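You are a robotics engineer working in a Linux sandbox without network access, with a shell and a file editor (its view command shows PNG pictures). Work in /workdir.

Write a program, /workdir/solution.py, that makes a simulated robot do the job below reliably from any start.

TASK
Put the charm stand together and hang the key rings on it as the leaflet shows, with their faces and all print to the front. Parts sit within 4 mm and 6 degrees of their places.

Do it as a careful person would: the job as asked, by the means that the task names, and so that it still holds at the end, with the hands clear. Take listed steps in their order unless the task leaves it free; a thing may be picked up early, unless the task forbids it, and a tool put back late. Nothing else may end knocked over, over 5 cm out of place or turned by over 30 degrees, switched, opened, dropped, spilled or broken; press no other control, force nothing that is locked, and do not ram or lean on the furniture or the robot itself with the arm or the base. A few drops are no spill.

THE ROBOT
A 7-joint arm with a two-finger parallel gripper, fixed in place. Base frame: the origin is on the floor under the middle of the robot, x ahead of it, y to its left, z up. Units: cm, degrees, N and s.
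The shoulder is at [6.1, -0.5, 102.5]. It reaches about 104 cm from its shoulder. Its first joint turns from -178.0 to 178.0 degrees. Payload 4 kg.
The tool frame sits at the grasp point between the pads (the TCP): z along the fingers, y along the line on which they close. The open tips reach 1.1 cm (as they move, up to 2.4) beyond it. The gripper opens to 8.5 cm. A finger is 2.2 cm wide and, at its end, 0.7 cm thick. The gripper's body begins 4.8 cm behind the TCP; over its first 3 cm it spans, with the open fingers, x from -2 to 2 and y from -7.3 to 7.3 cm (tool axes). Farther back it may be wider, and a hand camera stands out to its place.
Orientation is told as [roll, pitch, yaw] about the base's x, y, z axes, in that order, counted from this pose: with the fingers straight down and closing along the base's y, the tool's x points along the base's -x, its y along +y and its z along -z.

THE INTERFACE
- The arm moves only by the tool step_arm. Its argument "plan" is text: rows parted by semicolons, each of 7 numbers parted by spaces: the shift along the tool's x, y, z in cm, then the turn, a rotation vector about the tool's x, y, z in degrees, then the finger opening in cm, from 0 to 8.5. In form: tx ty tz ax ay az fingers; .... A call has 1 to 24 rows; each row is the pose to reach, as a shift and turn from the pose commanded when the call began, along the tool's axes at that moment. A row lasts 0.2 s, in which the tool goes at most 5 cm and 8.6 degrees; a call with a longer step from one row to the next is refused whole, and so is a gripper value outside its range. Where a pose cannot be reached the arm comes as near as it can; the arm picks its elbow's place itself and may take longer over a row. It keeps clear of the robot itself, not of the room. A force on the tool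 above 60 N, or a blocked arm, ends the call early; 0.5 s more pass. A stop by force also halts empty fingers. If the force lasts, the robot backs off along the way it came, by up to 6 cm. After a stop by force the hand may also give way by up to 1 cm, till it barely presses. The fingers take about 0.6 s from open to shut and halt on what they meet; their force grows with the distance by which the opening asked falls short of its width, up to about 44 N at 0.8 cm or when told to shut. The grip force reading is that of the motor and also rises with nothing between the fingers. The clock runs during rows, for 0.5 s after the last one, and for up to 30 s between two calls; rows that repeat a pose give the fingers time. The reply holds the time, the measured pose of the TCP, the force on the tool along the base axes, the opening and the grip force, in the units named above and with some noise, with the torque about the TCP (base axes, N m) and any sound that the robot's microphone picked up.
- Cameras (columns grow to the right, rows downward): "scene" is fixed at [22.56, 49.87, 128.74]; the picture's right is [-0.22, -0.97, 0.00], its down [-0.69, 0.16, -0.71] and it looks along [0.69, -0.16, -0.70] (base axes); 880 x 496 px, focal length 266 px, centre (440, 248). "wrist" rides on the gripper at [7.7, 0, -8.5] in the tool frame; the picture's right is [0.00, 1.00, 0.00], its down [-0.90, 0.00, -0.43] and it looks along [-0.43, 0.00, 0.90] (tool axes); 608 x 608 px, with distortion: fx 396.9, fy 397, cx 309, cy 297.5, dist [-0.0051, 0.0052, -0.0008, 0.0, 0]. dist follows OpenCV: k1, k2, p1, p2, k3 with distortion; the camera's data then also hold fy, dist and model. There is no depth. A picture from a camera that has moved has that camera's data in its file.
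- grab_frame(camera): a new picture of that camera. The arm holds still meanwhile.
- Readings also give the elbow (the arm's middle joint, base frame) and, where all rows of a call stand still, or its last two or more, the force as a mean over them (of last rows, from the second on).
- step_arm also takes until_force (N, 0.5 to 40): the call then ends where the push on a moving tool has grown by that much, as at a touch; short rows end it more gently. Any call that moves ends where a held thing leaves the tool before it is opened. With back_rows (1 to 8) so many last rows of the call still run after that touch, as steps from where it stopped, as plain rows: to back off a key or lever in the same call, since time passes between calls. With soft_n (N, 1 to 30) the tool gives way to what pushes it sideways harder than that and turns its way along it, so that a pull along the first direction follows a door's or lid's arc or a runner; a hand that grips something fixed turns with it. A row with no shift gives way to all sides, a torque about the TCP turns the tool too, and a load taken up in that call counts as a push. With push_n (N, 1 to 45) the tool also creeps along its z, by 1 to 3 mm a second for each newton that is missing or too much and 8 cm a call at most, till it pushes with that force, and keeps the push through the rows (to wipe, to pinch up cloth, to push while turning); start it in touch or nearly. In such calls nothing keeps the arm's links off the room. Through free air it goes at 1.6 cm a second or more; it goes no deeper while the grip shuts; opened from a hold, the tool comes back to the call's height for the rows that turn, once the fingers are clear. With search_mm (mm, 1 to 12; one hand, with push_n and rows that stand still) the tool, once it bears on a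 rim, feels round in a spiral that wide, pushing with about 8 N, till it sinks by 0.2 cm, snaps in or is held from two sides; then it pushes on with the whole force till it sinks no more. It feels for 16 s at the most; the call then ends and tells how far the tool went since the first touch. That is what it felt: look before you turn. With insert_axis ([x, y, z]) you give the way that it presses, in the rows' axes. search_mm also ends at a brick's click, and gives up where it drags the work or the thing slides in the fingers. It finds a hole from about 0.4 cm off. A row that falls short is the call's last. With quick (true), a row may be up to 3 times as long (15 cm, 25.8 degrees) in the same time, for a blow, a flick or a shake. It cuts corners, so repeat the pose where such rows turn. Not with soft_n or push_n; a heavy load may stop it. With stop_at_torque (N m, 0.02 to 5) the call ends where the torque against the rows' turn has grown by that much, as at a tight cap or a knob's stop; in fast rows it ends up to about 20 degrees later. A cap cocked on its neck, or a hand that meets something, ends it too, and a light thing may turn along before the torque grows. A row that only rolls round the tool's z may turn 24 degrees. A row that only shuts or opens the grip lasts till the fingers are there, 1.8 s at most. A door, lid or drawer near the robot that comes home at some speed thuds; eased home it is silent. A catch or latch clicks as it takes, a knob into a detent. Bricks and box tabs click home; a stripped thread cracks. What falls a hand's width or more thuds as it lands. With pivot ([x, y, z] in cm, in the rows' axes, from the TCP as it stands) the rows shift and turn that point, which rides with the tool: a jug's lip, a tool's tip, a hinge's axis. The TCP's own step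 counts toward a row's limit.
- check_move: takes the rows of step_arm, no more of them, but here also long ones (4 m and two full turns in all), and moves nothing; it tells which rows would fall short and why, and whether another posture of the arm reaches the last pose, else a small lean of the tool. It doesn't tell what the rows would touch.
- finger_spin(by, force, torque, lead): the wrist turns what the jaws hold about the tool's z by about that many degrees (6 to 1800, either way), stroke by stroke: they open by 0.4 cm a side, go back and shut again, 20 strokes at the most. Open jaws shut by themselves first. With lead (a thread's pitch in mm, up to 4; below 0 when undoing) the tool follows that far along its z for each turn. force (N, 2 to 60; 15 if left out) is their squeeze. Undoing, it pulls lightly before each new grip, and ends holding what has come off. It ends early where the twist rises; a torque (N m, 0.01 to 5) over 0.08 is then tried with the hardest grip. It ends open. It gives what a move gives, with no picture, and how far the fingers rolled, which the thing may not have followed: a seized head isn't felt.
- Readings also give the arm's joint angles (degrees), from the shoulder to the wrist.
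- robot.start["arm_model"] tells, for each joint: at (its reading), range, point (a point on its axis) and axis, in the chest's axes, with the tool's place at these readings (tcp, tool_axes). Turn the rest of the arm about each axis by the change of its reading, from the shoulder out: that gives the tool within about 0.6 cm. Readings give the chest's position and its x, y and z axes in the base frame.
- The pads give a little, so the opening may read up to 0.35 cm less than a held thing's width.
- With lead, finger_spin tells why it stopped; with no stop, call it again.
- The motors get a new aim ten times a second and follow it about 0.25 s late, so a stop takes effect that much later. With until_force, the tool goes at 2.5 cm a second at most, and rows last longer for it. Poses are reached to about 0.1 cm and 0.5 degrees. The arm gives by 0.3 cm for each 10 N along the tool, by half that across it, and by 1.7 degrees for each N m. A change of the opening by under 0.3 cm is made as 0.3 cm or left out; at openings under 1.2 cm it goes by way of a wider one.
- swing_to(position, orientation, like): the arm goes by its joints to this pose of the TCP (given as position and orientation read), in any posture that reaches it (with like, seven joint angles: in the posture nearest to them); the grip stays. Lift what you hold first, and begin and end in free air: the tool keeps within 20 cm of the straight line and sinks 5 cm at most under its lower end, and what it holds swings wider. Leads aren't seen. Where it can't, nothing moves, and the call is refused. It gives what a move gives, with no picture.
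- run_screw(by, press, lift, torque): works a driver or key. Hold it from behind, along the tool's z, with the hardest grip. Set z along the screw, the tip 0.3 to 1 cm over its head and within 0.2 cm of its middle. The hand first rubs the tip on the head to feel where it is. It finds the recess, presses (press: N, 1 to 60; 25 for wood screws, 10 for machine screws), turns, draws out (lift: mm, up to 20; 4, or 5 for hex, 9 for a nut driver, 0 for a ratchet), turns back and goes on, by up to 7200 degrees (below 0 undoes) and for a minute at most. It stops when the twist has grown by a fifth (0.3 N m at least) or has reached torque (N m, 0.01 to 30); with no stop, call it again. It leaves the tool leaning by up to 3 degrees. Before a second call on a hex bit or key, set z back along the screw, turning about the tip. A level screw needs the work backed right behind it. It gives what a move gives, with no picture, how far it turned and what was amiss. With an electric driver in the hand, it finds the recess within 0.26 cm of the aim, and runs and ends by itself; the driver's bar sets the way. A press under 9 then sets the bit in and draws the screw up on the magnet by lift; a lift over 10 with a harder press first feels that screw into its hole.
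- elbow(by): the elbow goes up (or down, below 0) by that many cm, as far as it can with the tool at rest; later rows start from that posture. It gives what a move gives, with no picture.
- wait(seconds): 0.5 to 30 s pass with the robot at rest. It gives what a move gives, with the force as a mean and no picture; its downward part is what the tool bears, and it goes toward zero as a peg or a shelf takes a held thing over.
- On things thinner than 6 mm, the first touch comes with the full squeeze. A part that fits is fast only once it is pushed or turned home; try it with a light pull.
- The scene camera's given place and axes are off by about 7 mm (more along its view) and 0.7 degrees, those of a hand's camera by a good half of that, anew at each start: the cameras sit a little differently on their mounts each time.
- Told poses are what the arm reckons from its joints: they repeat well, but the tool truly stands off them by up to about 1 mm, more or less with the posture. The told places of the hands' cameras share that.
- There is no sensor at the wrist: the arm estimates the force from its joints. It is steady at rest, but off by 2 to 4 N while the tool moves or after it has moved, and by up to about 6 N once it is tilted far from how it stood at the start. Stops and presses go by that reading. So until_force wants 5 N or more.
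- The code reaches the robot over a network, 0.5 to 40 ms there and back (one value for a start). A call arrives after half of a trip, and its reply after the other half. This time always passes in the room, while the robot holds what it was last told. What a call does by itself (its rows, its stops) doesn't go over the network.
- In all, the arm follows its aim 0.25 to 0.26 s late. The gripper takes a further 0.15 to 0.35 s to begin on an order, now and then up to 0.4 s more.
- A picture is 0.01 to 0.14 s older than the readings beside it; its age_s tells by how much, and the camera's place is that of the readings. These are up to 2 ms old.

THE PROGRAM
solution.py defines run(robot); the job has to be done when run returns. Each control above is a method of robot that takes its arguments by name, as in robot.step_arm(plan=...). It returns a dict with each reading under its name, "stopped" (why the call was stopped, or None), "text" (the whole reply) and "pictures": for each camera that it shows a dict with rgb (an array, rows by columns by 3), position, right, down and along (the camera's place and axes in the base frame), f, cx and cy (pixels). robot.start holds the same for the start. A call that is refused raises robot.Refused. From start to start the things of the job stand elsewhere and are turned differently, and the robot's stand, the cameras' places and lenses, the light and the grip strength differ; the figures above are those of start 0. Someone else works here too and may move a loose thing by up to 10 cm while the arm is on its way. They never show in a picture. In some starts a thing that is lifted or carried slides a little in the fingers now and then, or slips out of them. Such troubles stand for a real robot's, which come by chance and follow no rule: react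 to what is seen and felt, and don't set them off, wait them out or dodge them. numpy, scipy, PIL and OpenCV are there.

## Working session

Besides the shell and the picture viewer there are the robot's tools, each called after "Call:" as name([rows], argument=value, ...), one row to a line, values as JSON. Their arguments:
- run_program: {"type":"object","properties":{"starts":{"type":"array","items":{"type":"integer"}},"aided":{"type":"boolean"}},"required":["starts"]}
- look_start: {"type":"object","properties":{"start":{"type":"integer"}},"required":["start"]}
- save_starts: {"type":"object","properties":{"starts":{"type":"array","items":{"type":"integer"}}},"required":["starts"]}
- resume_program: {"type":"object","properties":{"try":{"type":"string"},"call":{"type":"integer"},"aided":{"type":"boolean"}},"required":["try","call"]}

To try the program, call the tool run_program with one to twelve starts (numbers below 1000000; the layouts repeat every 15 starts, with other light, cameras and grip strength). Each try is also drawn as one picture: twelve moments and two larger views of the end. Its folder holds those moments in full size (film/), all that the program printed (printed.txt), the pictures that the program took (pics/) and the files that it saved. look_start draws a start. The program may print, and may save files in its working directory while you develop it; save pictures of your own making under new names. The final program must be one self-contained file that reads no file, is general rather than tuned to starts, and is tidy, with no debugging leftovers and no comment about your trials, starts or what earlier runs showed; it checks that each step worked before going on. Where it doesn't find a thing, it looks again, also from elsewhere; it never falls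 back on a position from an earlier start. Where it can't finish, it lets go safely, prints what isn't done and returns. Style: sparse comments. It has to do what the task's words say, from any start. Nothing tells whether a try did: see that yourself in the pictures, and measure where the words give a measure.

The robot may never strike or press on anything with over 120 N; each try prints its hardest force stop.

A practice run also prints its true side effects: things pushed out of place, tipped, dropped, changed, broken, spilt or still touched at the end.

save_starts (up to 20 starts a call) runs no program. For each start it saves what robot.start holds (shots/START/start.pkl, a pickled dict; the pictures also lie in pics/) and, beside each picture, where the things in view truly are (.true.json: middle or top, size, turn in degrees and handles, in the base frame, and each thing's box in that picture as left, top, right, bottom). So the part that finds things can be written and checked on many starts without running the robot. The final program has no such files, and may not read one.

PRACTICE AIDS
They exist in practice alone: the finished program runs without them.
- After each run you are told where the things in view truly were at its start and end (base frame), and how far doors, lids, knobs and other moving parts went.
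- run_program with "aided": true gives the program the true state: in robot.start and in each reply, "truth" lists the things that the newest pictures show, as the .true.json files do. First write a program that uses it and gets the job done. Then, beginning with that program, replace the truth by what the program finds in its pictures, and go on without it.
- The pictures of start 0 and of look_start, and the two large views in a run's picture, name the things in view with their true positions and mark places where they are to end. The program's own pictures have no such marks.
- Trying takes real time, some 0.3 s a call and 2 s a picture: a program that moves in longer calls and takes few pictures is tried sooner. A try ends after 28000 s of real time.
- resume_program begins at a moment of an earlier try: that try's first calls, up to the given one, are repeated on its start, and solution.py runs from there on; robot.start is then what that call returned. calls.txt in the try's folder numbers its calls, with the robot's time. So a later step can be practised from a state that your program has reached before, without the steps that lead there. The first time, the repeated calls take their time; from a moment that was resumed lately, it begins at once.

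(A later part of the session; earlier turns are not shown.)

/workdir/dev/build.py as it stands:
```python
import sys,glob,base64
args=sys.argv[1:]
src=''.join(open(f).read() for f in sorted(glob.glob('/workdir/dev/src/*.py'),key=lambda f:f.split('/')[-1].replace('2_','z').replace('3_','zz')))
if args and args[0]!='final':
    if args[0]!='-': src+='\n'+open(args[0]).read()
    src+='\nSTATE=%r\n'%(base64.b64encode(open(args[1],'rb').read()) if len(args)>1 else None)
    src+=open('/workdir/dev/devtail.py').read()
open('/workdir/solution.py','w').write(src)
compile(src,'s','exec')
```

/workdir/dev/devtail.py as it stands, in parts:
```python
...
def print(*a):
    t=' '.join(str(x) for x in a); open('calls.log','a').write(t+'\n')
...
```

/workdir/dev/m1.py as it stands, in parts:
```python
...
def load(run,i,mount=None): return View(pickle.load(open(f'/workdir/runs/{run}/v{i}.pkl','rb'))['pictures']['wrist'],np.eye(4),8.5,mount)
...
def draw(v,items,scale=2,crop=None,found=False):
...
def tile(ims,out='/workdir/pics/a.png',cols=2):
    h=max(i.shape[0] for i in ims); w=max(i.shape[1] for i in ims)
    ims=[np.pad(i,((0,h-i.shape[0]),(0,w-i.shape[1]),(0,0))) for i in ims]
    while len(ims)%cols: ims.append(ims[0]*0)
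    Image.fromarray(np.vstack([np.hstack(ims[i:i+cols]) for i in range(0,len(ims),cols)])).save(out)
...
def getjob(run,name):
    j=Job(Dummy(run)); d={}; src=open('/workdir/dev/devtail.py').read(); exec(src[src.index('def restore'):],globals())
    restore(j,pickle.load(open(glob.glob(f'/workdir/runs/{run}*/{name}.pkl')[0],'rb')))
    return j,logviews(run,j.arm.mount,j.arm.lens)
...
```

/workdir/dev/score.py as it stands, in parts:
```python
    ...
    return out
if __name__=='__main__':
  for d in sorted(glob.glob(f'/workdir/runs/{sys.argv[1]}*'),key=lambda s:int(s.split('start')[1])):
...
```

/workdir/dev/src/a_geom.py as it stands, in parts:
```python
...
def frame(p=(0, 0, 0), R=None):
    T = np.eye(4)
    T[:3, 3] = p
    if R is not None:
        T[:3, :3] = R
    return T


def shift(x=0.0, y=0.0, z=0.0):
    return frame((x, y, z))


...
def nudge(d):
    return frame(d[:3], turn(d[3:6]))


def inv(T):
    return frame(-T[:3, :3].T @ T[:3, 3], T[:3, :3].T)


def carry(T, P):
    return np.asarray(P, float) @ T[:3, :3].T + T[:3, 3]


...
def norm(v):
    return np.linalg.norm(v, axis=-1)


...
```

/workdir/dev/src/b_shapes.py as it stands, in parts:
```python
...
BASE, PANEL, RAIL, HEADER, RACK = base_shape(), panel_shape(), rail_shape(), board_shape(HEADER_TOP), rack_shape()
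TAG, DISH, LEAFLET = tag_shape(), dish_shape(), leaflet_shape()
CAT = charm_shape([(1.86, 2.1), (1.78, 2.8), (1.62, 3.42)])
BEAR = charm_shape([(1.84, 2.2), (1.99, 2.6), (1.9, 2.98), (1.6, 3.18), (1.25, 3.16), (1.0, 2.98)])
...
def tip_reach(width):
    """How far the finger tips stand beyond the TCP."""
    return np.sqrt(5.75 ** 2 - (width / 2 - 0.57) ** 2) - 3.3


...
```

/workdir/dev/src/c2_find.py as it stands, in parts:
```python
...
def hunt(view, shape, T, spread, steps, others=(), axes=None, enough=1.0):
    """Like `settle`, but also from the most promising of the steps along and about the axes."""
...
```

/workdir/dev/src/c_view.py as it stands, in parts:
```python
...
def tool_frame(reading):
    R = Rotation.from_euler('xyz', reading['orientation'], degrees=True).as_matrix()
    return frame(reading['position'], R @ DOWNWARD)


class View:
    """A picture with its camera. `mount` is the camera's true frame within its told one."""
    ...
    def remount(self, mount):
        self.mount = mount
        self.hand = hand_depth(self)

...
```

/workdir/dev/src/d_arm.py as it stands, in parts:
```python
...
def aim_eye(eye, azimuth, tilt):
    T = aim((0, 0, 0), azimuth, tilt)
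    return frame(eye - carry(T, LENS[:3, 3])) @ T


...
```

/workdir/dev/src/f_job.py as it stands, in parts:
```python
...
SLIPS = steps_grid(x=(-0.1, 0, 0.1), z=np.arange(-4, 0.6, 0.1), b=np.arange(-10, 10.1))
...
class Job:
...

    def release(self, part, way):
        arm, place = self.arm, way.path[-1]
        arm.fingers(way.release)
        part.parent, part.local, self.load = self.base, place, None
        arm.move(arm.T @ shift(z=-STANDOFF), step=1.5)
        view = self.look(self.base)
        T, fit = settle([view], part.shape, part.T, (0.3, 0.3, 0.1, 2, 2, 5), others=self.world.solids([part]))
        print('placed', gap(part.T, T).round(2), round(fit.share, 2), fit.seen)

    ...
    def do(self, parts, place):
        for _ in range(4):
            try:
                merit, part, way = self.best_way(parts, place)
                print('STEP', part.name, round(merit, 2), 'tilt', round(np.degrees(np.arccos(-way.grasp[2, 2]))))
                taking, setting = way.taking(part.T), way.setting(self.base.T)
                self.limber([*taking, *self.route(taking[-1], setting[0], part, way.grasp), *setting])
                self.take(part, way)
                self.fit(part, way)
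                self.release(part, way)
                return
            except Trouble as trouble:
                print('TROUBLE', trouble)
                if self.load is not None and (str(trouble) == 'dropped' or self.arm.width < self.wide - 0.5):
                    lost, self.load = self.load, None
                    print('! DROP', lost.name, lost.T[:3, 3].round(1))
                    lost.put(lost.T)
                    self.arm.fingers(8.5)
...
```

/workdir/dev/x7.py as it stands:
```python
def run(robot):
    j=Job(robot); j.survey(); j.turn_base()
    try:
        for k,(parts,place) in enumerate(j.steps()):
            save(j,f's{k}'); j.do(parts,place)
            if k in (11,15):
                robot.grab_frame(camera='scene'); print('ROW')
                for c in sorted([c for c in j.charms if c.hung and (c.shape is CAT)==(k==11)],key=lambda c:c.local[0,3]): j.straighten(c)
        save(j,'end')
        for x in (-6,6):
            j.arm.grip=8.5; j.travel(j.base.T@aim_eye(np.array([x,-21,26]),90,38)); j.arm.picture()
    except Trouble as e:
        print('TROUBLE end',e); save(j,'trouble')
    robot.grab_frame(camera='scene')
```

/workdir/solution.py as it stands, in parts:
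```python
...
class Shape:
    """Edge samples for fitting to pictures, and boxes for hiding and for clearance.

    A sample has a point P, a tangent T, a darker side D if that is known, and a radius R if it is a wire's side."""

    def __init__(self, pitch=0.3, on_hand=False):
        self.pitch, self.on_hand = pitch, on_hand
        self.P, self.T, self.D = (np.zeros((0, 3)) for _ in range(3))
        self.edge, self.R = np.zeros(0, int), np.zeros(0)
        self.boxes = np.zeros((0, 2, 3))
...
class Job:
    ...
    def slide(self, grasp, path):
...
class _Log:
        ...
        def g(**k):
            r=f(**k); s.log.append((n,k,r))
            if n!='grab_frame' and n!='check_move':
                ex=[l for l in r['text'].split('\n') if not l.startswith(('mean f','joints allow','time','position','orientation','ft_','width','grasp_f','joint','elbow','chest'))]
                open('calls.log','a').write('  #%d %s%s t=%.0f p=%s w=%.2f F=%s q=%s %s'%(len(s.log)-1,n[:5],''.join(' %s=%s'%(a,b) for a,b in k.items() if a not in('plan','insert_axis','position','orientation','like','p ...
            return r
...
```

View /workdir/pics/a.png

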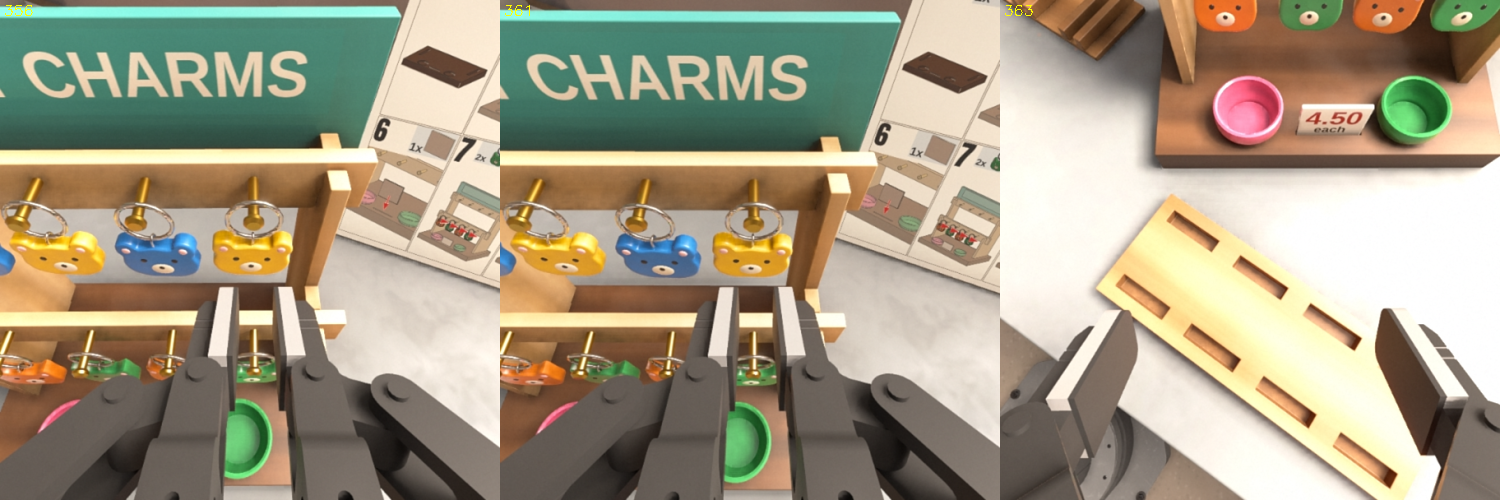

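```bash
cd /workdir && python3 - <<'E'
p='dev/src/f_job.py'; s=open(p).read()
s=s.replace('''    def release(self, part, way):
        arm, place = self.arm, way.path[-1]
''','''    def release(self, part, way, place):
        arm = self.arm
''').replace("self.release(part, way)","self.release(part, way, place)")
open(p,'w').write(s)
p='dev/x7.py'; s=open(p).read()
s=s.replace("aim_eye(np.array([x,-21,26]),90,38)","shift(z=0)@aim_eye(np.array([x,-24,30]),90,68)")
open(p,'w').write(s)
E
python3 dev/build.py dev/x7.py; grep -n "pink dish" -A22 runs/021_start100/calls.log | grep -v "^.*#" | sed -n 28,60p | cut -c1-150; python3 dev/slips.py 021
```

```text
206-SAVED s6 at call 149
207-STEP green dish 1.34 tilt 35
021_start9
   #251 grip14 blue bear key ring [ 0.  -0.  -3.5] tilt 0 dt=2.4 dz=3.5 uf
021_start100
   #322 grip19 pink clay dish [ 0.  -0.  -3.5] tilt 0 dt=2.5 dz=3.5 uf
```

Call:
run_program(starts=[101,102,103,104,112,113], aided=true)

```text
start 101: the program crashed; ended at 105 s after 30 calls; force stops 0; side effects: none; picture: runs/022_start101/film.png
truly, at the start (base frame, cm): slotted stand base middle [62.3, 33.5, 75.2], turned 133.0 degrees; stepped side panel middle [86.0, 31.2, 85.4], turned -48.0 degrees; stepped side panel middle [91.0, 25.6, 85.4], turned -48.0 degrees; peg rail middle [39.9, 43.2, 76.1], turned 21.0 degrees; peg rail middle [37.7, 48.8, 76.1], turned 21.0 degrees; header sign middle [35.0, 55.7, 78.4], turned 21.0 degrees; price tag middle [78.1, 19.9, 76.5], turned -70.0 degrees; pink clay dish middle [72.9, 8.9, 75.1], turned -91.0 degrees; green clay dish middle [74.6, -7.4, 75.1], turned -120.0 degrees; orange cat key ring middle [45.0, 24.1, 77.3], turned -53.0 degrees; green cat key ring middle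 [56.2, 9.2, 77.3], turned -53.0 degrees; orange cat key ring middle [48.7, 19.1, 77.3], turned -53.0 degrees; green cat key ring middle [52.5, 14.2, 77.3], turned -53.0 degrees; blue bear key ring middle [53.5, 22.8, 77.3], turned -53.0 degrees; yellow bear key ring middle [57.3, 17.8, 77.3], turned -53.0 degrees; blue bear key ring middle [61.0, 12.9, 77.3], turned -53.0 degrees
truly, at the end (base frame, cm): slotted stand base middle [60.1, 41.4, 75.2], turned 33.0 degrees; stepped side panel middle [86.0, 31.2, 85.4], turned -48.0 degrees; stepped side panel middle [91.0, 25.6, 85.4], turned -48.0 degrees; peg rail middle [39.9, 43.2, 76.1], turned 21.0 degrees; peg rail middle [37.7, 48.8, 76.1], turned 21.0 degrees; header sign middle [35.0, 55.7, 78.4], turned 21.0 degrees; price tag middle [78.1, 19.9, 76.5], turned -70.0 degrees; pink clay dish middle [72.9, 8.9, 75.1], turned -91.0 degrees; orange cat key ring middle [45.0, 24.1, 77.3], turned -53.0 degrees; orange cat key ring middle [48.7, 19.1, 77.3], turned -53.0 degrees; green cat key ring middle [52.5, 14.2, 77.3], turned -53.0 degrees; blue bear key ring middle [53.5, 22.8, 77.3], turned -53.0 degrees; yellow bear key ring middle [49.8, 27.7, 77.3], turned -53.0 degrees; key ring holder middle [53.0, 18.5, 74.7], turned -53.0 degrees; rail holder middle [37.2, 50.1, 74.8], turned -69.0 degrees; card holder middle [78.1, 19.9, 74.7], turned -70.0 degrees
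Traceback (most recent call last):
  File "solution.py", line 1592, in run
    try: _run(LOG)
         ~~~~^^^^^
  File "solution.py", line 1557, in run
    j=Job(robot); j.survey(); j.turn_base()
                              ~~~~~~~~~~~^^
  File "solution.py", line 1392, in turn_base
    self.slide(*legs[0])
    ~~~~~~~~~~^^^^^^^^^^
  File "solution.py", line 1401, in slide
    self.look(base)
    ~~~~~~~~~^^^^^^
  File "solution.py", line 1288, in look
    raise Trouble('lost ' + root.name)
<run_path>.Trouble: lost base

start 102: the program ran to its end; ended at 654 s after 346 calls; force stops 0; side effects: none; picture: runs/022_start102/film.png
truly, at the start (base frame, cm): slotted stand base middle [65.3, 41.8, 75.2], turned -49.0 degrees; stepped side panel middle [74.8, 20.4, 85.4], turned -26.0 degrees; stepped side panel middle [81.6, 17.0, 85.4], turned -26.0 degrees; peg rail middle [46.2, 48.1, 76.1], turned 48.0 degrees; peg rail middle [41.7, 52.2, 76.1], turned 48.0 degrees; header sign middle [36.3, 57.1, 78.4], turned 48.0 degrees; price tag middle [69.3, 9.0, 76.5], turned -6.0 degrees; pink clay dish middle [76.3, -2.1, 75.1], turned -163.0 degrees; green clay dish middle [53.7, 29.6, 75.1], turned 95.0 degrees; orange cat key ring middle [34.2, 24.1, 77.3], turned -37.0 degrees; green cat key ring middle [49.1, 12.9, 77.3], turned -37.0 degrees; orange cat key ring middle [39.2, 20.3, 77.3], turned -37.0 degrees; green cat key ring middle [44.1, 16.6, 77.3], turned -37.0 degrees; blue bear key ring middle [42.8, 25.1, 77.3], turned -37.0 degrees; yellow bear key ring middle [47.7, 21.4, 77.3], turned -37.0 degrees; blue bear key ring middle [52.7, 17.7, 77.3], turned -37.0 degrees
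truly, at the end (base frame, cm): slotted stand base middle [62.4, 41.0, 75.2], turned -13.0 degrees; stepped side panel middle [52.2, 46.6, 85.4], turned -13.0 degrees; stepped side panel middle [74.0, 41.4, 85.4], turned -13.0 degrees; peg rail middle [63.1, 43.7, 95.1], turned -13.0 degrees; peg rail middle [62.1, 39.8, 86.3], turned -13.0 degrees; header sign middle [64.0, 47.5, 97.5], turned -14.0 degrees; price tag middle [60.9, 34.6, 77.5], turned -13.0 degrees; pink clay dish middle [55.1, 37.2, 77.0], turned -117.0 degrees; green clay dish middle [67.2, 34.3, 77.0], turned 144.0 degrees; orange cat key ring middle [64.5, 38.8, 84.4], turned -14.0 degrees; green cat key ring middle [59.7, 40.0, 84.4], turned -16.0 degrees; orange cat key ring middle [54.8, 41.1, 84.4], turned -14.0 degrees; green cat key ring middle [69.4, 37.6, 84.4], turned -15.0 degrees; blue bear key ring middle [65.3, 42.8, 93.2], turned -14.0 degrees; yellow bear key ring middle [60.4, 43.9, 93.2], turned -16.0 degrees; blue bear key ring middle [55.6, 45.1, 93.2], turned -14.0 degrees

start 103: the program ran to its end; ended at 600 s after 337 calls; force stops 0; side effects: none; picture: runs/022_start103/film.png
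truly, at the start (base frame, cm): slotted stand base middle [71.5, 27.9, 75.2], turned -127.0 degrees; stepped side panel middle [75.6, 6.4, 85.4], turned -42.0 degrees; stepped side panel middle [81.2, 1.3, 85.4], turned -42.0 degrees; peg rail middle [48.4, 34.0, 76.1], turned 51.0 degrees; peg rail middle [43.8, 37.8, 76.1], turned 51.0 degrees; header sign middle [38.1, 42.4, 78.4], turned 51.0 degrees; price tag middle [70.0, -8.8, 76.5], turned -51.0 degrees; pink clay dish middle [73.8, -18.7, 75.1], turned -19.0 degrees; green clay dish middle [89.3, -4.4, 75.1], turned 52.0 degrees; orange cat key ring middle [41.1, 12.5, 77.3], turned -43.0 degrees; green cat key ring middle [54.6, -0.3, 77.3], turned -43.0 degrees; orange cat key ring middle [45.6, 8.2, 77.3], turned -43.0 degrees; green cat key ring middle [50.1, 4.0, 77.3], turned -43.0 degrees; blue bear key ring middle [49.7, 12.6, 77.3], turned -43.0 degrees; yellow bear key ring middle [54.2, 8.4, 77.3], turned -43.0 degrees; blue bear key ring middle [58.7, 4.1, 77.3], turned -43.0 degrees
truly, at the end (base frame, cm): slotted stand base middle [65.5, 26.1, 75.2], turned -33.0 degrees; stepped side panel middle [57.7, 34.7, 85.4], turned -33.0 degrees; stepped side panel middle [76.6, 22.6, 85.4], turned -33.0 degrees; peg rail middle [67.0, 28.4, 95.1], turned -33.0 degrees; peg rail middle [64.8, 25.0, 86.3], turned -33.0 degrees; header sign middle [69.1, 31.7, 97.5], turned -33.0 degrees; price tag middle [62.0, 20.5, 77.5], turned -33.0 degrees; pink clay dish middle [57.3, 24.9, 77.0], turned 10.0 degrees; green clay dish middle [67.9, 18.1, 77.0], turned 82.0 degrees; orange cat key ring middle [66.7, 23.2, 84.4], turned -35.0 degrees; green cat key ring middle [70.9, 20.6, 84.4], turned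 -34.0 degrees; orange cat key ring middle [58.2, 28.7, 84.4], turned -35.0 degrees; green cat key ring middle [62.4, 26.0, 84.4], turned -34.0 degrees; blue bear key ring middle [68.7, 26.6, 93.2], turned -39.0 degrees; yellow bear key ring middle [64.7, 29.4, 93.2], turned -35.0 degrees; blue bear key ring middle [60.4, 32.1, 93.2], turned -35.0 degrees

start 104: the program ran to its end; ended at 632 s after 344 calls; force stops 0; side effects: none; picture: runs/022_start104/film.png
truly, at the start (base frame, cm): slotted stand base middle [61.3, 37.9, 75.2], turned 60.0 degrees; stepped side panel middle [76.7, 20.1, 85.4], turned -49.0 degrees; stepped side panel middle [81.7, 14.4, 85.4], turned -49.0 degrees; peg rail middle [34.8, 38.4, 76.1], turned 32.0 degrees; peg rail middle [31.6, 43.5, 76.1], turned 32.0 degrees; header sign middle [27.8, 49.8, 78.4], turned 32.0 degrees; price tag middle [65.7, 7.5, 76.5], turned -20.0 degrees; pink clay dish middle [82.1, 3.6, 75.1], turned 70.0 degrees; green clay dish middle [68.1, -8.3, 75.1], turned -157.0 degrees; orange cat key ring middle [39.8, 20.5, 77.3], turned -42.0 degrees; green cat key ring middle [53.6, 8.0, 77.3], turned -42.0 degrees; orange cat key ring middle [44.4, 16.3, 77.3], turned -42.0 degrees; green cat key ring middle [49.0, 12.2, 77.3], turned -42.0 degrees; blue bear key ring middle [48.4, 20.8, 77.3], turned -42.0 degrees; yellow bear key ring middle [53.0, 16.6, 77.3], turned -42.0 degrees; blue bear key ring middle [57.6, 12.4, 77.3], turned -42.0 degrees
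truly, at the end (base frame, cm): slotted stand base middle [62.4, 38.1, 75.2], turned -14.0 degrees; stepped side panel middle [52.2, 43.7, 85.4], turned -14.0 degrees; stepped side panel middle [74.0, 38.5, 85.4], turned -13.0 degrees; peg rail middle [63.0, 40.8, 95.1], turned -14.0 degrees; peg rail middle [62.1, 36.9, 86.3], turned -14.0 degrees; header sign middle [63.9, 44.6, 97.5], turned -14.0 degrees; price tag middle [60.8, 31.7, 77.5], turned -13.0 degrees; pink clay dish middle [55.0, 34.3, 77.0], turned 113.0 degrees; green clay dish middle [67.2, 31.4, 77.0], turned -109.0 degrees; orange cat key ring middle [64.4, 35.7, 84.4], turned -20.0 degrees; green cat key ring middle [59.4, 37.1, 84.4], turned -14.0 degrees; orange cat key ring middle [54.7, 38.2, 84.4], turned -14.0 degrees; green cat key ring middle [69.2, 34.8, 84.4], turned -14.0 degrees; blue bear key ring middle [65.3, 39.8, 93.2], turned -13.0 degrees; yellow bear key ring middle [60.4, 41.0, 93.2], turned -13.0 degrees; blue bear key ring middle [55.5, 42.2, 93.2], turned -14.0 degrees

start 112: the program ran to its end; ended at 643 s after 344 calls; force stops 0; side effects: none; picture: runs/022_start112/film.png
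truly, at the start (base frame, cm): slotted stand base middle [68.8, 32.1, 75.2], turned -49.0 degrees; stepped side panel middle [82.6, 15.4, 85.4], turned -41.0 degrees; stepped side panel middle [88.3, 10.3, 85.4], turned -41.0 degrees; peg rail middle [40.6, 40.1, 76.1], turned 46.0 degrees; peg rail middle [36.3, 44.3, 76.1], turned 46.0 degrees; header sign middle [31.1, 49.4, 78.4], turned 46.0 degrees; price tag middle [75.0, 3.8, 76.5], turned -37.0 degrees; pink clay dish middle [83.5, -1.2, 75.1], turned 68.0 degrees; green clay dish middle [63.6, -0.9, 75.1], turned -90.0 degrees; orange cat key ring middle [43.6, 25.3, 77.3], turned -55.0 degrees; green cat key ring middle [54.2, 10.1, 77.3], turned -55.0 degrees; orange cat key ring middle [47.1, 20.3, 77.3], turned -55.0 degrees; green cat key ring middle [50.6, 15.2, 77.3], turned -55.0 degrees; blue bear key ring middle [52.0, 23.7, 77.3], turned -55.0 degrees; yellow bear key ring middle [55.6, 18.6, 77.3], turned -55.0 degrees; blue bear key ring middle [59.1, 13.5, 77.3], turned -55.0 degrees
truly, at the end (base frame, cm): slotted stand base middle [66.8, 36.0, 75.2], turned -14.0 degrees; stepped side panel middle [56.7, 41.6, 85.4], turned -14.0 degrees; stepped side panel middle [78.5, 36.2, 85.4], turned -14.0 degrees; peg rail middle [67.5, 38.6, 95.1], turned -14.0 degrees; peg rail middle [66.5, 34.7, 86.3], turned -14.0 degrees; header sign middle [68.4, 42.4, 97.5], turned -14.0 degrees; price tag middle [65.3, 29.5, 77.5], turned -13.0 degrees; pink clay dish middle [59.6, 32.1, 77.0], turned 129.0 degrees; green clay dish middle [71.6, 29.2, 77.0], turned -44.0 degrees; orange cat key ring middle [59.2, 36.1, 84.4], turned -16.0 degrees; green cat key ring middle [64.0, 35.0, 84.4],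 turned -14.0 degrees; orange cat key ring middle [68.9, 33.7, 84.4], turned -14.0 degrees; green cat key ring middle [73.7, 32.5, 84.4], turned -14.0 degrees; blue bear key ring middle [69.9, 37.6, 93.2], turned -14.0 degrees; yellow bear key ring middle [64.9, 38.8, 93.2], turned -17.0 degrees; blue bear key ring middle [60.1, 40.0, 93.2], turned -15.0 degrees

start 113: the program ran to its end; ended at 673 s after 352 calls; force stops 0; side effects: none; picture: runs/022_start113/film.png
truly, at the start (base frame, cm): slotted stand base middle [65.7, 33.1, 75.2], turned -44.0 degrees; stepped side panel middle [76.6, 17.6, 85.4], turned -39.0 degrees; stepped side panel middle [82.4, 12.8, 85.4], turned -39.0 degrees; peg rail middle [52.6, 49.9, 76.1], turned 47.0 degrees; peg rail middle [48.2, 53.9, 76.1], turned 47.0 degrees; header sign middle [42.8, 58.9, 78.4], turned 47.0 degrees; price tag middle [72.3, 6.3, 76.5], turned -12.0 degrees; pink clay dish middle [67.7, -5.0, 75.1], turned 126.0 degrees; green clay dish middle [101.3, 13.1, 75.1], turned -131.0 degrees; orange cat key ring middle [43.4, 20.7, 77.3], turned -35.0 degrees; green cat key ring middle [58.5, 9.9, 77.3], turned -35.0 degrees; orange cat key ring middle [48.4, 17.1, 77.3], turned -35.0 degrees; green cat key ring middle [53.5, 13.5, 77.3], turned -35.0 degrees; blue bear key ring middle [51.9, 22.0, 77.3], turned -35.0 degrees; yellow bear key ring middle [56.9, 18.4, 77.3], turned -35.0 degrees; blue bear key ring middle [62.0, 14.8, 77.3], turned -35.0 degrees
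truly, at the end (base frame, cm): slotted stand base middle [62.7, 31.9, 75.2], turned -30.0 degrees; stepped side panel middle [54.5, 40.0, 85.4], turned -30.0 degrees; stepped side panel middle [73.9, 28.9, 85.4], turned -30.0 degrees; peg rail middle [64.1, 34.2, 95.1], turned -30.0 degrees; peg rail middle [62.1, 30.7, 86.3], turned -30.0 degrees; header sign middle [66.0, 37.6, 97.5], turned -30.0 degrees; price tag middle [59.5, 26.1, 77.5], turned -30.0 degrees; pink clay dish middle [54.7, 30.2, 77.0], turned 154.0 degrees; green clay dish middle [65.4, 24.0, 77.0], turned -86.0 degrees; orange cat key ring middle [64.0, 29.1, 84.4], turned -30.0 degrees; green cat key ring middle [68.3, 26.6, 84.4], turned -29.0 degrees; orange cat key ring middle [55.3, 34.1, 84.4], turned -30.0 degrees; green cat key ring middle [59.7, 31.6, 84.4], turned -31.0 degrees; blue bear key ring middle [57.3, 37.6, 93.2], turned -30.0 degrees; yellow bear key ring middle [61.7, 35.1, 93.2], turned -30.0 degrees; blue bear key ring middle [66.0, 32.6, 93.2], turned -30.0 degrees
```

```bash
cd /workdir && python3 dev/score.py 022 2>&1 | cut -c1-400; python3 dev/ends.py 022 | grep -v "placed" | cut -c1-200; tail -22 runs/022_start101/calls.log | cut -c1-200
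```

```text
022_start101
022_start102
   346 yellow bear -10 0.07 -0.05 -2.8 2
022_start103
   337 blue bear -0.08 -0.15 -0.05 -6.2 2; yellow bear -10 0.04 -0.05 -2.2 2
022_start104
   344 orange cat 0.01 -0.16 -0.05 -6.3 2; yellow bear -10 0.04 -0.05 0.71 2
022_start112
   344 yellow bear -10 -0.04 -0.05 -3 2
022_start113
   352 yellow bear -10 -0.02 -0.05 -0.11 0
== 022_start101 0 steps
   : look base [-2.38 -0.91 0. -0. 0. -0.43] 0.15 153
== 022_start102 16 steps
   orange10: load [ 0. -0.03 -0.67 0.01 1.29 -0.03] 0.85 190 3.77 SLID
   orange10: load [-0.02 -0.01 0.3 0.02 -1.17 -0.02] 0.82 185 3.77 SLID
   blue14: look base [-0.01 0.11 0.27 0.43 0.03 0.02] 0.53 963
== 022_start103 16 steps
== 022_start104 16 steps
   header4: load [-0.09 0.01 -1.18 -0.01 3.24 0.03] 0.98 107 0.87 SLID
   price7: load [ 0.08 -0. -0.37 0.02 4.02 0.07] 0.89 93 4.99 SLID
   price7: load [-0.15 0.02 0.53 0.05 -3.72 0.05] 0.93 86 4.99 SLID
   blue14: load [-0.09 -0. -0.39 -0. 7.3 -0.02] 0.87 199 4.05 SLID
== 022_start112 16 steps
== 022_start113 16 steps
   rail3: 4 offs off free [-0.02 0.03 0.11 0.11 0.21 0.25]
   price7: load [-0.09 0. 0.06 0. -3.31 0.01] 0.89 90 4.99 SLID
   price7: load [ 0.06 -0.01 -0.61 -0.03 1.97 -0.05] 0.99 96 4.99 SLID
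   yellow15: load [-0.13 0. -0.42 0.01 10.86 0.05] 0.85 250 4.04 SLID
hues [ 57.  57. 156. 157.  72. 240.  72. 240.] ['orange', 'orange', 'green', 'green', 'yellow', 'blue', 'yellow', 'blue']
slide [ 8.6   8.55  8.5   6.56  5.15 -6.84] [25, 11]
  #14 step_ t=65 p=[68.8, 22.35, 83.19] w=2.57 F=[-3, 1, 2] q=[23, 53, 13, 64, -18, 55, 36] 
look base [-0.01 -0.02  0.03  0.04  0.04  0.01] 1.0 213
  #16 step_ t=67 p=[69.05, 22.15, 79.63] w=2.57 F=[-1, -1, 2] q= 
look base [-0.01 -0.02 -0.03  0.04  0.03 -0.11] 0.99 140
  #18 step_ t=68 p=[69.0, 22.23, 79.36] w=2.57 F=[-2, 0, 0] q= 
  #19 step_ until_force=10 t=70 p=[69.02, 22.11, 78.34] w=2.57 F=[-1, 0, 2] q= 
down True [-0.04  0.07 -0.07 -0.14 -0.13  0.07]
  #20 step_ t=71 p=[68.99, 22.36, 78.33] w=1.84 F=[-1, 3, 4] q= 
  #22 step_ t=76 p=[58.27, 26.75, 78.35] w=1.84 F=[-1, 1, 4] q=[51, 53, 36, 84, -30, 45, -28] 
  #23 step_ t=80 p=[53.25, 32.98, 78.33] w=1.84 F=[-1, -4, 4] q=[64, 59, 48, 77, -35, 59, -70] 
slid True
  #24 step_ t=82 p=[53.21, 33.05, 78.34] w=2.19 F=[1, 0, 3] q= 
  #25 step_ t=83 p=[53.25, 33.05, 83.28] w=2.19 F=[0, 0, 0] q= 
look base [ 0.07  0.04 -0.11  0.09 -0.    0.25] 1.0 205
slide [8.6  8.55 8.5  8.45 8.4  6.82] [11]
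ease -7.49 [ 1.    1.    1.   -1.69  1.    1.    1.  ]
  #27 step_ t=97 p=[40.93, 24.46, 116.82] w=2.48 F=[-2, -1, 0] q=[95, -11, 48, 98, 16, 60, -15] 
  #28 swing t=100 p=[40.94, 24.36, 116.77] w=2.48 F=[-2, 1, -2] q=[35, -5, 0, 97, 0, 58, 0] 
  #29 step_ t=105 p=[53.56, 32.54, 83.34] w=2.48 F=[-1, -1, 1] q=[25, 48, -6, 74, -6, 58, 97] 
look base [-2.38 -0.91  0.   -0.    0.   -0.43] 0.15 153
```

```bash
cd /workdir && cat > dev/slips.py <<'E'
# true in-hand slips per carry: python3 dev/slips.py 020
exec(open('/workdir/dev/m1.py').read())
for d in sorted(glob.glob(f'/workdir/runs/{sys.argv[1]}*'),key=lambda s:int(s.split('start')[1])):
    L=pickle.load(open(d+'/log.pkl','rb')); cur=None; out=[]; n=0
    for i,(nm,k,r) in enumerate(L):
        if nm!='step_arm' or not r.get('truth'): continue
        shut=float(k['plan'].split()[-1])<.1; T=tool_frame(r)
        if not shut: cur=None; continue
        if cur is None:
            n+=1; t=min(r['truth'],key=lambda t:norm(np.array(t['centre'])[:2]-T[:2,3])+.1*abs(t['centre'][2]-T[2,3])); cur=[t['name'],carry(inv(T),t['centre']),i,r['time'],T]
            if norm(np.array(t['centre'])[:2]-T[:2,3])>4 and 'panel' not in t['name']: cur[0]='none'
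            continue
        c=[t for t in r['truth'] if t['name']==cur[0]]
        if 'left the tool' in r['text']: out.append(f'#{i} grip{n} {cur[0]} LEFT dt={r["time"]-cur[3]:.1f} dz={T[2,3]-cur[4][2,3]:.1f} dxy={norm(T[:2,3]-cur[4][:2,3]):.1f} '+str([(t['centre'],t['tilt']) for t in c]))
        if not c: continue
        t=min(c,key=lambda t:norm(carry(T,cur[1])-t['centre'])); e=t['centre']-carry(T,cur[1])
        if norm(e)>.3 and norm(e)<5.5 and 'base' not in cur[0]: out.append(f'#{i} grip{n} {cur[0]} {e.round(1)} tilt {t["tilt"]} dt={r["time"]-cur[3]:.1f} dz={T[2,3]-cur[4][2,3]:.1f} {"uf" if "until_force" in k else ""}'); cur[1]=carry(inv(T),t['centre'])
    print(d.split('/')[-1]); print(''.join('   '+o+'\n' for o in out[:8]),end='')
E
python3 dev/slips.py 022
cat > dev/t30.py <<'E'
exec(open('/workdir/dev/m1.py').read())
def pics_after(run,tag,n):
    T=open(glob.glob(f'/workdir/runs/{run}*/calls.log')[0]).read().split('SAVED '+tag+' at call ')[1].split()[0]
    return int(T)
ims=[]
for run,s in (('022_start104','s7'),('022_start113','s15')):
    j,V=getjob(run,s); c=pics_after(run,s,0); ks=[k for k in sorted(V) if k>c][1:4]
    ims+=[cv2.resize(V[k].rgb[170:470,160:460],(400,400),interpolation=cv2.INTER_CUBIC) for k in ks]
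tile(ims,cols=3)
E
python3 dev/t30.py; for r in 103 104; do grep -h "pushed" runs/022_start$r/calls.log; python3 dev/score.py 022_start$r -v -a | cut -c1-420; done
```

```text
022_start101
022_start102
022_start103
022_start104
   #100 grip6 header sign [ 0.  -0.  -0.6] tilt 0 dt=7.0 dz=26.7 
022_start112
022_start113
   #50 grip3 stepped side panel [ 0.1  0.1 -0.3] tilt 2 dt=5.1 dz=6.1 
   #155 grip9 price tag [ 0.  -0.  -0.5] tilt 0 dt=5.6 dz=5.9 
pushed [-0.24 -0.05  0.03  1.18  1.77 -1.96] 0.84 279
pushed [-0.29 -0.08  0.04  0.75  2.69 -1.07] 0.84 278
pushed [ 0.19 -0.08 -0.    0.3  -1.55 -2.01] 0.86 284
pushed [-0.11 -0.01  0.08  1.67  1.63 -0.9 ] 0.85 279
pushed [-0.13 -0.11  0.02  0.47  0.91 -2.  ] 0.88 274
pushed [ 0.13  0.    0.04  1.13 -1.81 -2.5 ] 0.87 280
pushed [-0.16 -0.1   0.02  1.53  1.91 -5.71] 0.85 288
pushed [-0.21  0.01  0.02  1.45  2.48 -2.12] 0.85 275
022_start103
   215 orange cat 0.12 -0.32 -0.05 0.81 2; green cat 0.11 -0.32 -0.05 -1.2 2; orange cat -0.06 -0.42 -0.05 -14 2; green cat -0.1 -0.19 -0.05 -0.19 2
   304 orange cat -0.04 -0.07 -0.05 -2.2 2; green cat -0.05 -0.06 -0.05 -1.2 2; orange cat 0.08 -0.09 -0.05 -2.2 2; green cat 0.02 0 -0.05 -1.2 1; blue bear -0.1 -0.3 -0.05 0.81 2; yellow bear -0.08 -0.51 -0.05 -2.2 2; blue bear 0.14 -0.48 -0.05 -3.2 2
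   337 orange cat -0.04 -0.07 -0.05 -2.2 1; green cat -0.05 -0.06 -0.05 -1.2 1; orange cat 0.08 -0.09 -0.05 -2.2 1; green cat 0.02 0 -0.05 -1.2 1; blue bear -0.04 -0.02 -0.05 -2.2 1; yellow bear 0.04 0.04 -0.05 -2.2 2; blue bear -0.08 -0.15 -0.05 -6.2 2; yellow bear -10 0.04 -0.05 -2.2 2
pushed [ 0.19 -0.07 -0.    0.36 -2.45 -0.02] 0.8 281
pushed [-0.15  0.03  0.01  1.44  1.51 -1.01] 0.84 281
pushed [ 0.24 -0.17 -0.    0.65 -2.36 -6.4 ] 0.83 290
pushed [-0.11 -0.04  0.03  0.59  1.1  -0.71] 0.81 279
pushed [-0.17  0.04 -0.03  1.24  1.68 -0.49] 0.83 275
pushed [-0.14  0.14 -0.03  1.97  1.2   0.02] 0.82 275
pushed [-0.08  0.17 -0.02  2.14  0.8  -0.02] 0.83 273
pushed [-0.07  0.05 -0.07  0.53  0.96 -0.39] 0.85 273
022_start104
   222 orange cat -0.13 -0.37 -0.05 -0.29 2; green cat -0.11 -0.27 -0.05 -1.3 2; orange cat 0.06 -0.76 -0.05 -15 2; green cat 0.08 -0.26 -0.05 0.71 2
   311 orange cat -0 -0.03 -0.05 -0.29 2; green cat -0.18 0.02 -0.05 -0.29 2; orange cat 0.01 -0.16 -0.05 -6.3 2; green cat -0.11 0.11 -0.05 -0.29 2; blue bear 0.04 -0.41 -0.05 -1.3 2; yellow bear -0.13 -0.37 -0.05 0.71 2; blue bear -0.11 -0.28 -0.05 -5.3 2
   344 orange cat -0 -0.03 -0.05 -0.29 2; green cat -0.18 0.02 -0.05 -0.29 2; orange cat 0.01 -0.16 -0.05 -6.3 2; green cat -0.11 0.11 -0.05 -0.29 2; blue bear -0.18 0.05 -0.05 -0.29 2; yellow bear -0.13 0.04 -0.05 0.71 2; blue bear -0.09 0.04 -0.05 0.71 1; yellow bear -10 0.04 -0.05 0.71 2
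```

View /workdir/pics/a.png

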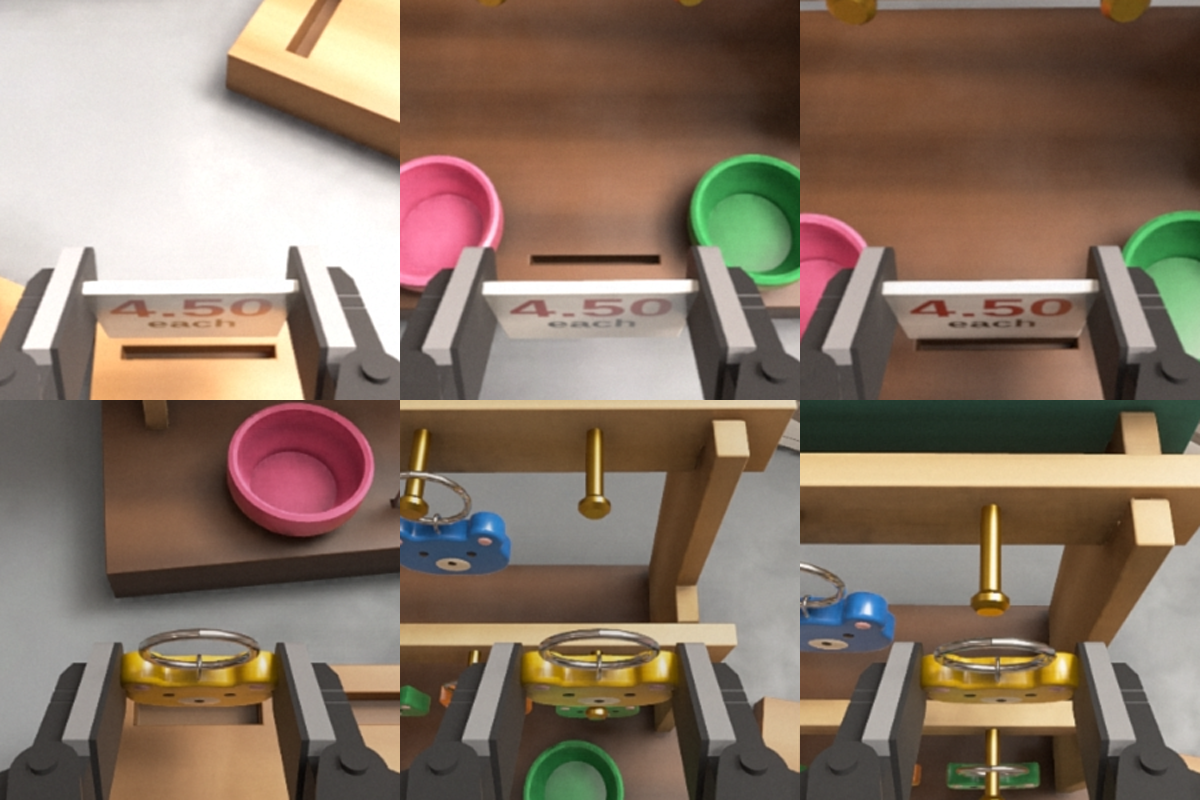

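```bash
cd /workdir
cat > dev/replay.py <<'E'
# replays a run's own solution.py against its log; records in-hand looks -> dev/data/<run>_loads.pkl
import sys,pickle,os,tempfile
import numpy as np
def replay(run,hook):
    d='/workdir/runs/'+run; L=pickle.load(open(d+'/log.pkl','rb')); g={}
    exec(compile(open(d+'/solution.py').read(),'sol','exec'),g)
    class R:
        start=L[0][2]; Refused=RuntimeError; i=0
        def __getattr__(s,n):
            def f(**k):
                R.i+=1; assert L[R.i][0]==n,(R.i,n,L[R.i][0]); return L[R.i][2]
            return f
    os.chdir(tempfile.mkdtemp()); g['save']=lambda *a:None; g['print']=lambda *a:None
    hook(g,R,L)
    try: g['_run'](R())
    except Exception as e: print(run,'ended',R.i,repr(e)[:80])
if __name__=='__main__':
    for run in sys.argv[1:]:
        out=[]
        def hook(g,R,L):
            f=g['Job'].look_at_load
            def w(s,view):
                p=s.load; shape=[k for k in ('PANEL','RAIL','HEADER','TAG','DISH','CAT','BEAR') if g[k] is p.shape][0]
                first=not out or out[-1]['id']!=id(p)
                e=dict(run=run,i=R.i,id=id(p),shape=shape,held=s.held if first else out[-1]['held'],pic=L[R.i][2]['pictures']['wrist'],told=s.arm.told,width=view.width,mount=view.mount,tool=view.tool,truth=L[R.i][2].get('truth'))
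                out.append(e); f(s,view); e['got']=p.local
            g['Job'].look_at_load=w
        replay(run,hook); os.makedirs('/workdir/dev/data',exist_ok=True); pickle.dump(out,open(f'/workdir/dev/data/{run}_loads.pkl','wb')); print(run,len(out))
E
export OMP_NUM_THREADS=1 OPENBLAS_NUM_THREADS=1; (python3 dev/replay.py 022_start102 022_start103 022_start104 021_start9 & python3 dev/replay.py 022_start112 022_start113 021_start100 020_start6; wait); df -h /workdir | tail -1; du -sh runs
```

```text
022_start102 48
022_start103 48
022_start104 48
021_start9 48
022_start112 48
022_start113 48
021_start100 48
020_start6 48
/dev/vda        252G  5.0G   77G   7% /
3.2G	runs
```

```bash
cd /workdir && cat > dev/t32.py <<'E'
exec(open('/workdir/dev/m1.py').read())
import copy,collections
from multiprocessing import Pool
CEN=dict(PANEL=(0,0,10.95),RAIL=(0,-1.35,1.6),HEADER=(0,0,3.9),TAG=(0,0,2.1),DISH=(0,0,1.1),CAT=(0,0,2.93),BEAR=(0,0,2.93))
KEY=dict(PANEL=[(0,-3.5,0),(0,3.5,0)],RAIL=[(-11,0,0),(11,0,0)],HEADER=[(-11,0,0),(11,0,0)],TAG=[(0,0,0)],DISH=[(0,0,0)],CAT=[(0,0,4.55)],BEAR=[(0,0,4.55)])
D=[]
for f in sorted(glob.glob('/workdir/dev/data/*_loads.pkl')):
    for e in pickle.load(open(f,'rb')):
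        T=e['tool']@e['held']; c=carry(T,CEN[e['shape']]); t=min(e['truth'],key=lambda t:norm(c-t['centre']))
        e['slip']=t['centre']-c; tilt=np.degrees(np.arccos(min(1,T[2,2]))); e['dt']=t['tilt']-tilt
        D.append(e)
def getview(e):
    v=View(e['pic'],e['told'],e['width'],e['mount']); v.tool=e['tool']; v.remount(e['mount']); return v
def pad_axes(view):
    pads = view.tool @ shift(z=tip_reach(view.width) - 1)
    across = np.cross(pads[:3, 1], Z) / norm(np.cross(pads[:3, 1], Z))
    return frame(pads[:3, 3], np.c_[across, pads[:3, 1], np.cross(across, pads[:3, 1])])
def old(view,name,T,axes):
    small=name not in('PANEL','RAIL','HEADER')
    return hunt(view,globals()[name],T,(0.08, 0.03, 0.2, 0.2, 1.5, 0.2),SLIPS[SLIPS[:, 2] > -1.7] if small else SLIPS,(),axes,.8 if small else 1)
def bare(view,name,T,axes):
    view=copy.copy(view); view.hand=view.hand*0+1e4
    return old(view,name,T,axes)
exec(open('/workdir/dev/t32b.py').read())
def one(a):
    k,meth=a; e=D[k]; v=getview(e); T=e['tool']@e['held']; axes=pad_axes(v); rng=np.random.default_rng(k); out=[]
    for slid in (0,1):
        rot=dict(PANEL=5,BEAR=8,CAT=4,DISH=5).get(e['shape'],1)
        m=axes@nudge(np.array([0,0,-rng.uniform(.3,1.2),0,rng.uniform(-rot,rot),0])*slid)@inv(axes)
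        U,fit=globals()[meth](v,e['shape'],inv(m)@T,axes)
        err=carry(U,KEY[e['shape']])-carry(T,KEY[e['shape']]); out+=[np.abs(err[:,2]).max(),norm(err[:,:2]).max(),fit.share]
    return out
if __name__=='__main__':
    ok=[k for k,e in enumerate(D) if norm(e['slip'])<.3 and abs(e['dt'])<1.6]
    cnt=collections.Counter(); use=[]
    for k in ok:
        cnt[D[k]['shape']]+=1
        if D[k]['shape'] not in('CAT','BEAR') or cnt[D[k]['shape']]%2: use.append(k)
    print(len(D),len(ok),len(use))
    for meth in sys.argv[1:]:
        t=time.time(); R=np.array(Pool(2).map(one,[(k,meth) for k in use])); print(meth,round(time.time()-t))
        for s in CEN:
            i=[n for n,k in enumerate(use) if D[k]['shape']==s]; r=R[i]
            print('  %-6s n=%d null: z90 %.2f max %.2f xy90 %.2f max %.2f sh %.2f | slid: z90 %.2f max %.2f n>.4 %d xy90 %.2f max %.2f sh %.2f'%(s,len(i),np.percentile(r[:,0],90),r[:,0].max(),np.percentile(r[:,1],90),r[:,1].max(),r[:,2].min(),np.percentile(r[:,3],90),r[:,3].max(),(r[:,3]>.4).sum(),np.percentile(r[:,4],90),r[:,4].max(),r[:,5].min()))
        pickle.dump((use,R),open(f'/workdir/dev/data/res_{meth}.pkl','wb'))
E
echo > dev/t32b.py; export OMP_NUM_THREADS=1 OPENBLAS_NUM_THREADS=1; python3 dev/t32.py old bare
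```

```text
384 349 267
old 21
  PANEL  n=46 null: z90 0.13 max 0.27 xy90 0.10 max 0.25 sh 0.87 | slid: z90 0.17 max 0.31 n>.4 0 xy90 0.17 max 0.36 sh 0.90
  RAIL   n=48 null: z90 0.29 max 0.48 xy90 0.05 max 0.06 sh 0.95 | slid: z90 0.99 max 1.13 n>.4 27 xy90 0.09 max 0.13 sh 0.93
  HEADER n=22 null: z90 0.27 max 0.45 xy90 0.13 max 0.14 sh 0.98 | slid: z90 1.09 max 1.23 n>.4 17 xy90 0.30 max 0.43 sh 0.90
  TAG    n=22 null: z90 0.12 max 0.63 xy90 0.11 max 0.23 sh 0.84 | slid: z90 0.43 max 0.94 n>.4 4 xy90 0.13 max 0.17 sh 0.83
  DISH   n=45 null: z90 0.07 max 0.08 xy90 0.07 max 0.11 sh 0.85 | slid: z90 0.08 max 0.16 n>.4 0 xy90 0.20 max 0.34 sh 0.86
  CAT    n=47 null: z90 0.12 max 0.20 xy90 0.06 max 0.10 sh 0.79 | slid: z90 0.82 max 1.09 n>.4 22 xy90 0.17 max 0.25 sh 0.80
  BEAR   n=37 null: z90 0.17 max 0.20 xy90 0.06 max 0.10 sh 0.81 | slid: z90 0.82 max 1.03 n>.4 8 xy90 0.16 max 0.30 sh 0.81
bare 29
  PANEL  n=46 null: z90 0.12 max 0.19 xy90 0.20 max 0.39 sh 0.89 | slid: z90 0.15 max 0.29 n>.4 0 xy90 0.19 max 0.34 sh 0.90
  RAIL   n=48 null: z90 0.35 max 0.48 xy90 0.05 max 0.07 sh 0.82 | slid: z90 0.76 max 0.98 n>.4 18 xy90 0.08 max 0.20 sh 0.82
  HEADER n=22 null: z90 0.42 max 0.46 xy90 0.12 max 0.15 sh 0.91 | slid: z90 0.70 max 1.44 n>.4 11 xy90 0.20 max 0.26 sh 0.91
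  TAG    n=22 null: z90 0.18 max 0.20 xy90 0.10 max 0.11 sh 0.79 | slid: z90 0.21 max 0.85 n>.4 2 xy90 0.12 max 0.15 sh 0.79
  DISH   n=45 null: z90 0.06 max 0.07 xy90 0.07 max 0.11 sh 0.82 | slid: z90 0.07 max 0.14 n>.4 0 xy90 0.17 max 0.23 sh 0.82
  CAT    n=47 null: z90 0.27 max 0.64 xy90 0.09 max 0.16 sh 0.75 | slid: z90 0.77 max 1.00 n>.4 24 xy90 0.19 max 0.30 sh 0.75
  BEAR   n=37 null: z90 0.14 max 0.18 xy90 0.04 max 0.09 sh 0.81 | slid: z90 0.36 max 0.87 n>.4 4 xy90 0.12 max 0.17 sh 0.82
```

```bash
cd /workdir && cat > dev/t33.py <<'E'
src=open('/workdir/dev/t32.py').read(); exec(src[:src.index("if __name__")])
ims=[]
for name,n in (('RAIL',1),('RAIL',10),('HEADER',1),('HEADER',6)):
    e=[e for e in D if e['shape']==name][n]; v=getview(e); v.hand=v.hand*0+1e4
    im=draw(v,[(globals()[name],e['tool']@e['held'])],2); ims.append(im[:900,440:800])
tile(ims,cols=4)
E
python3 dev/t33.py
```

```text
(no output)
```

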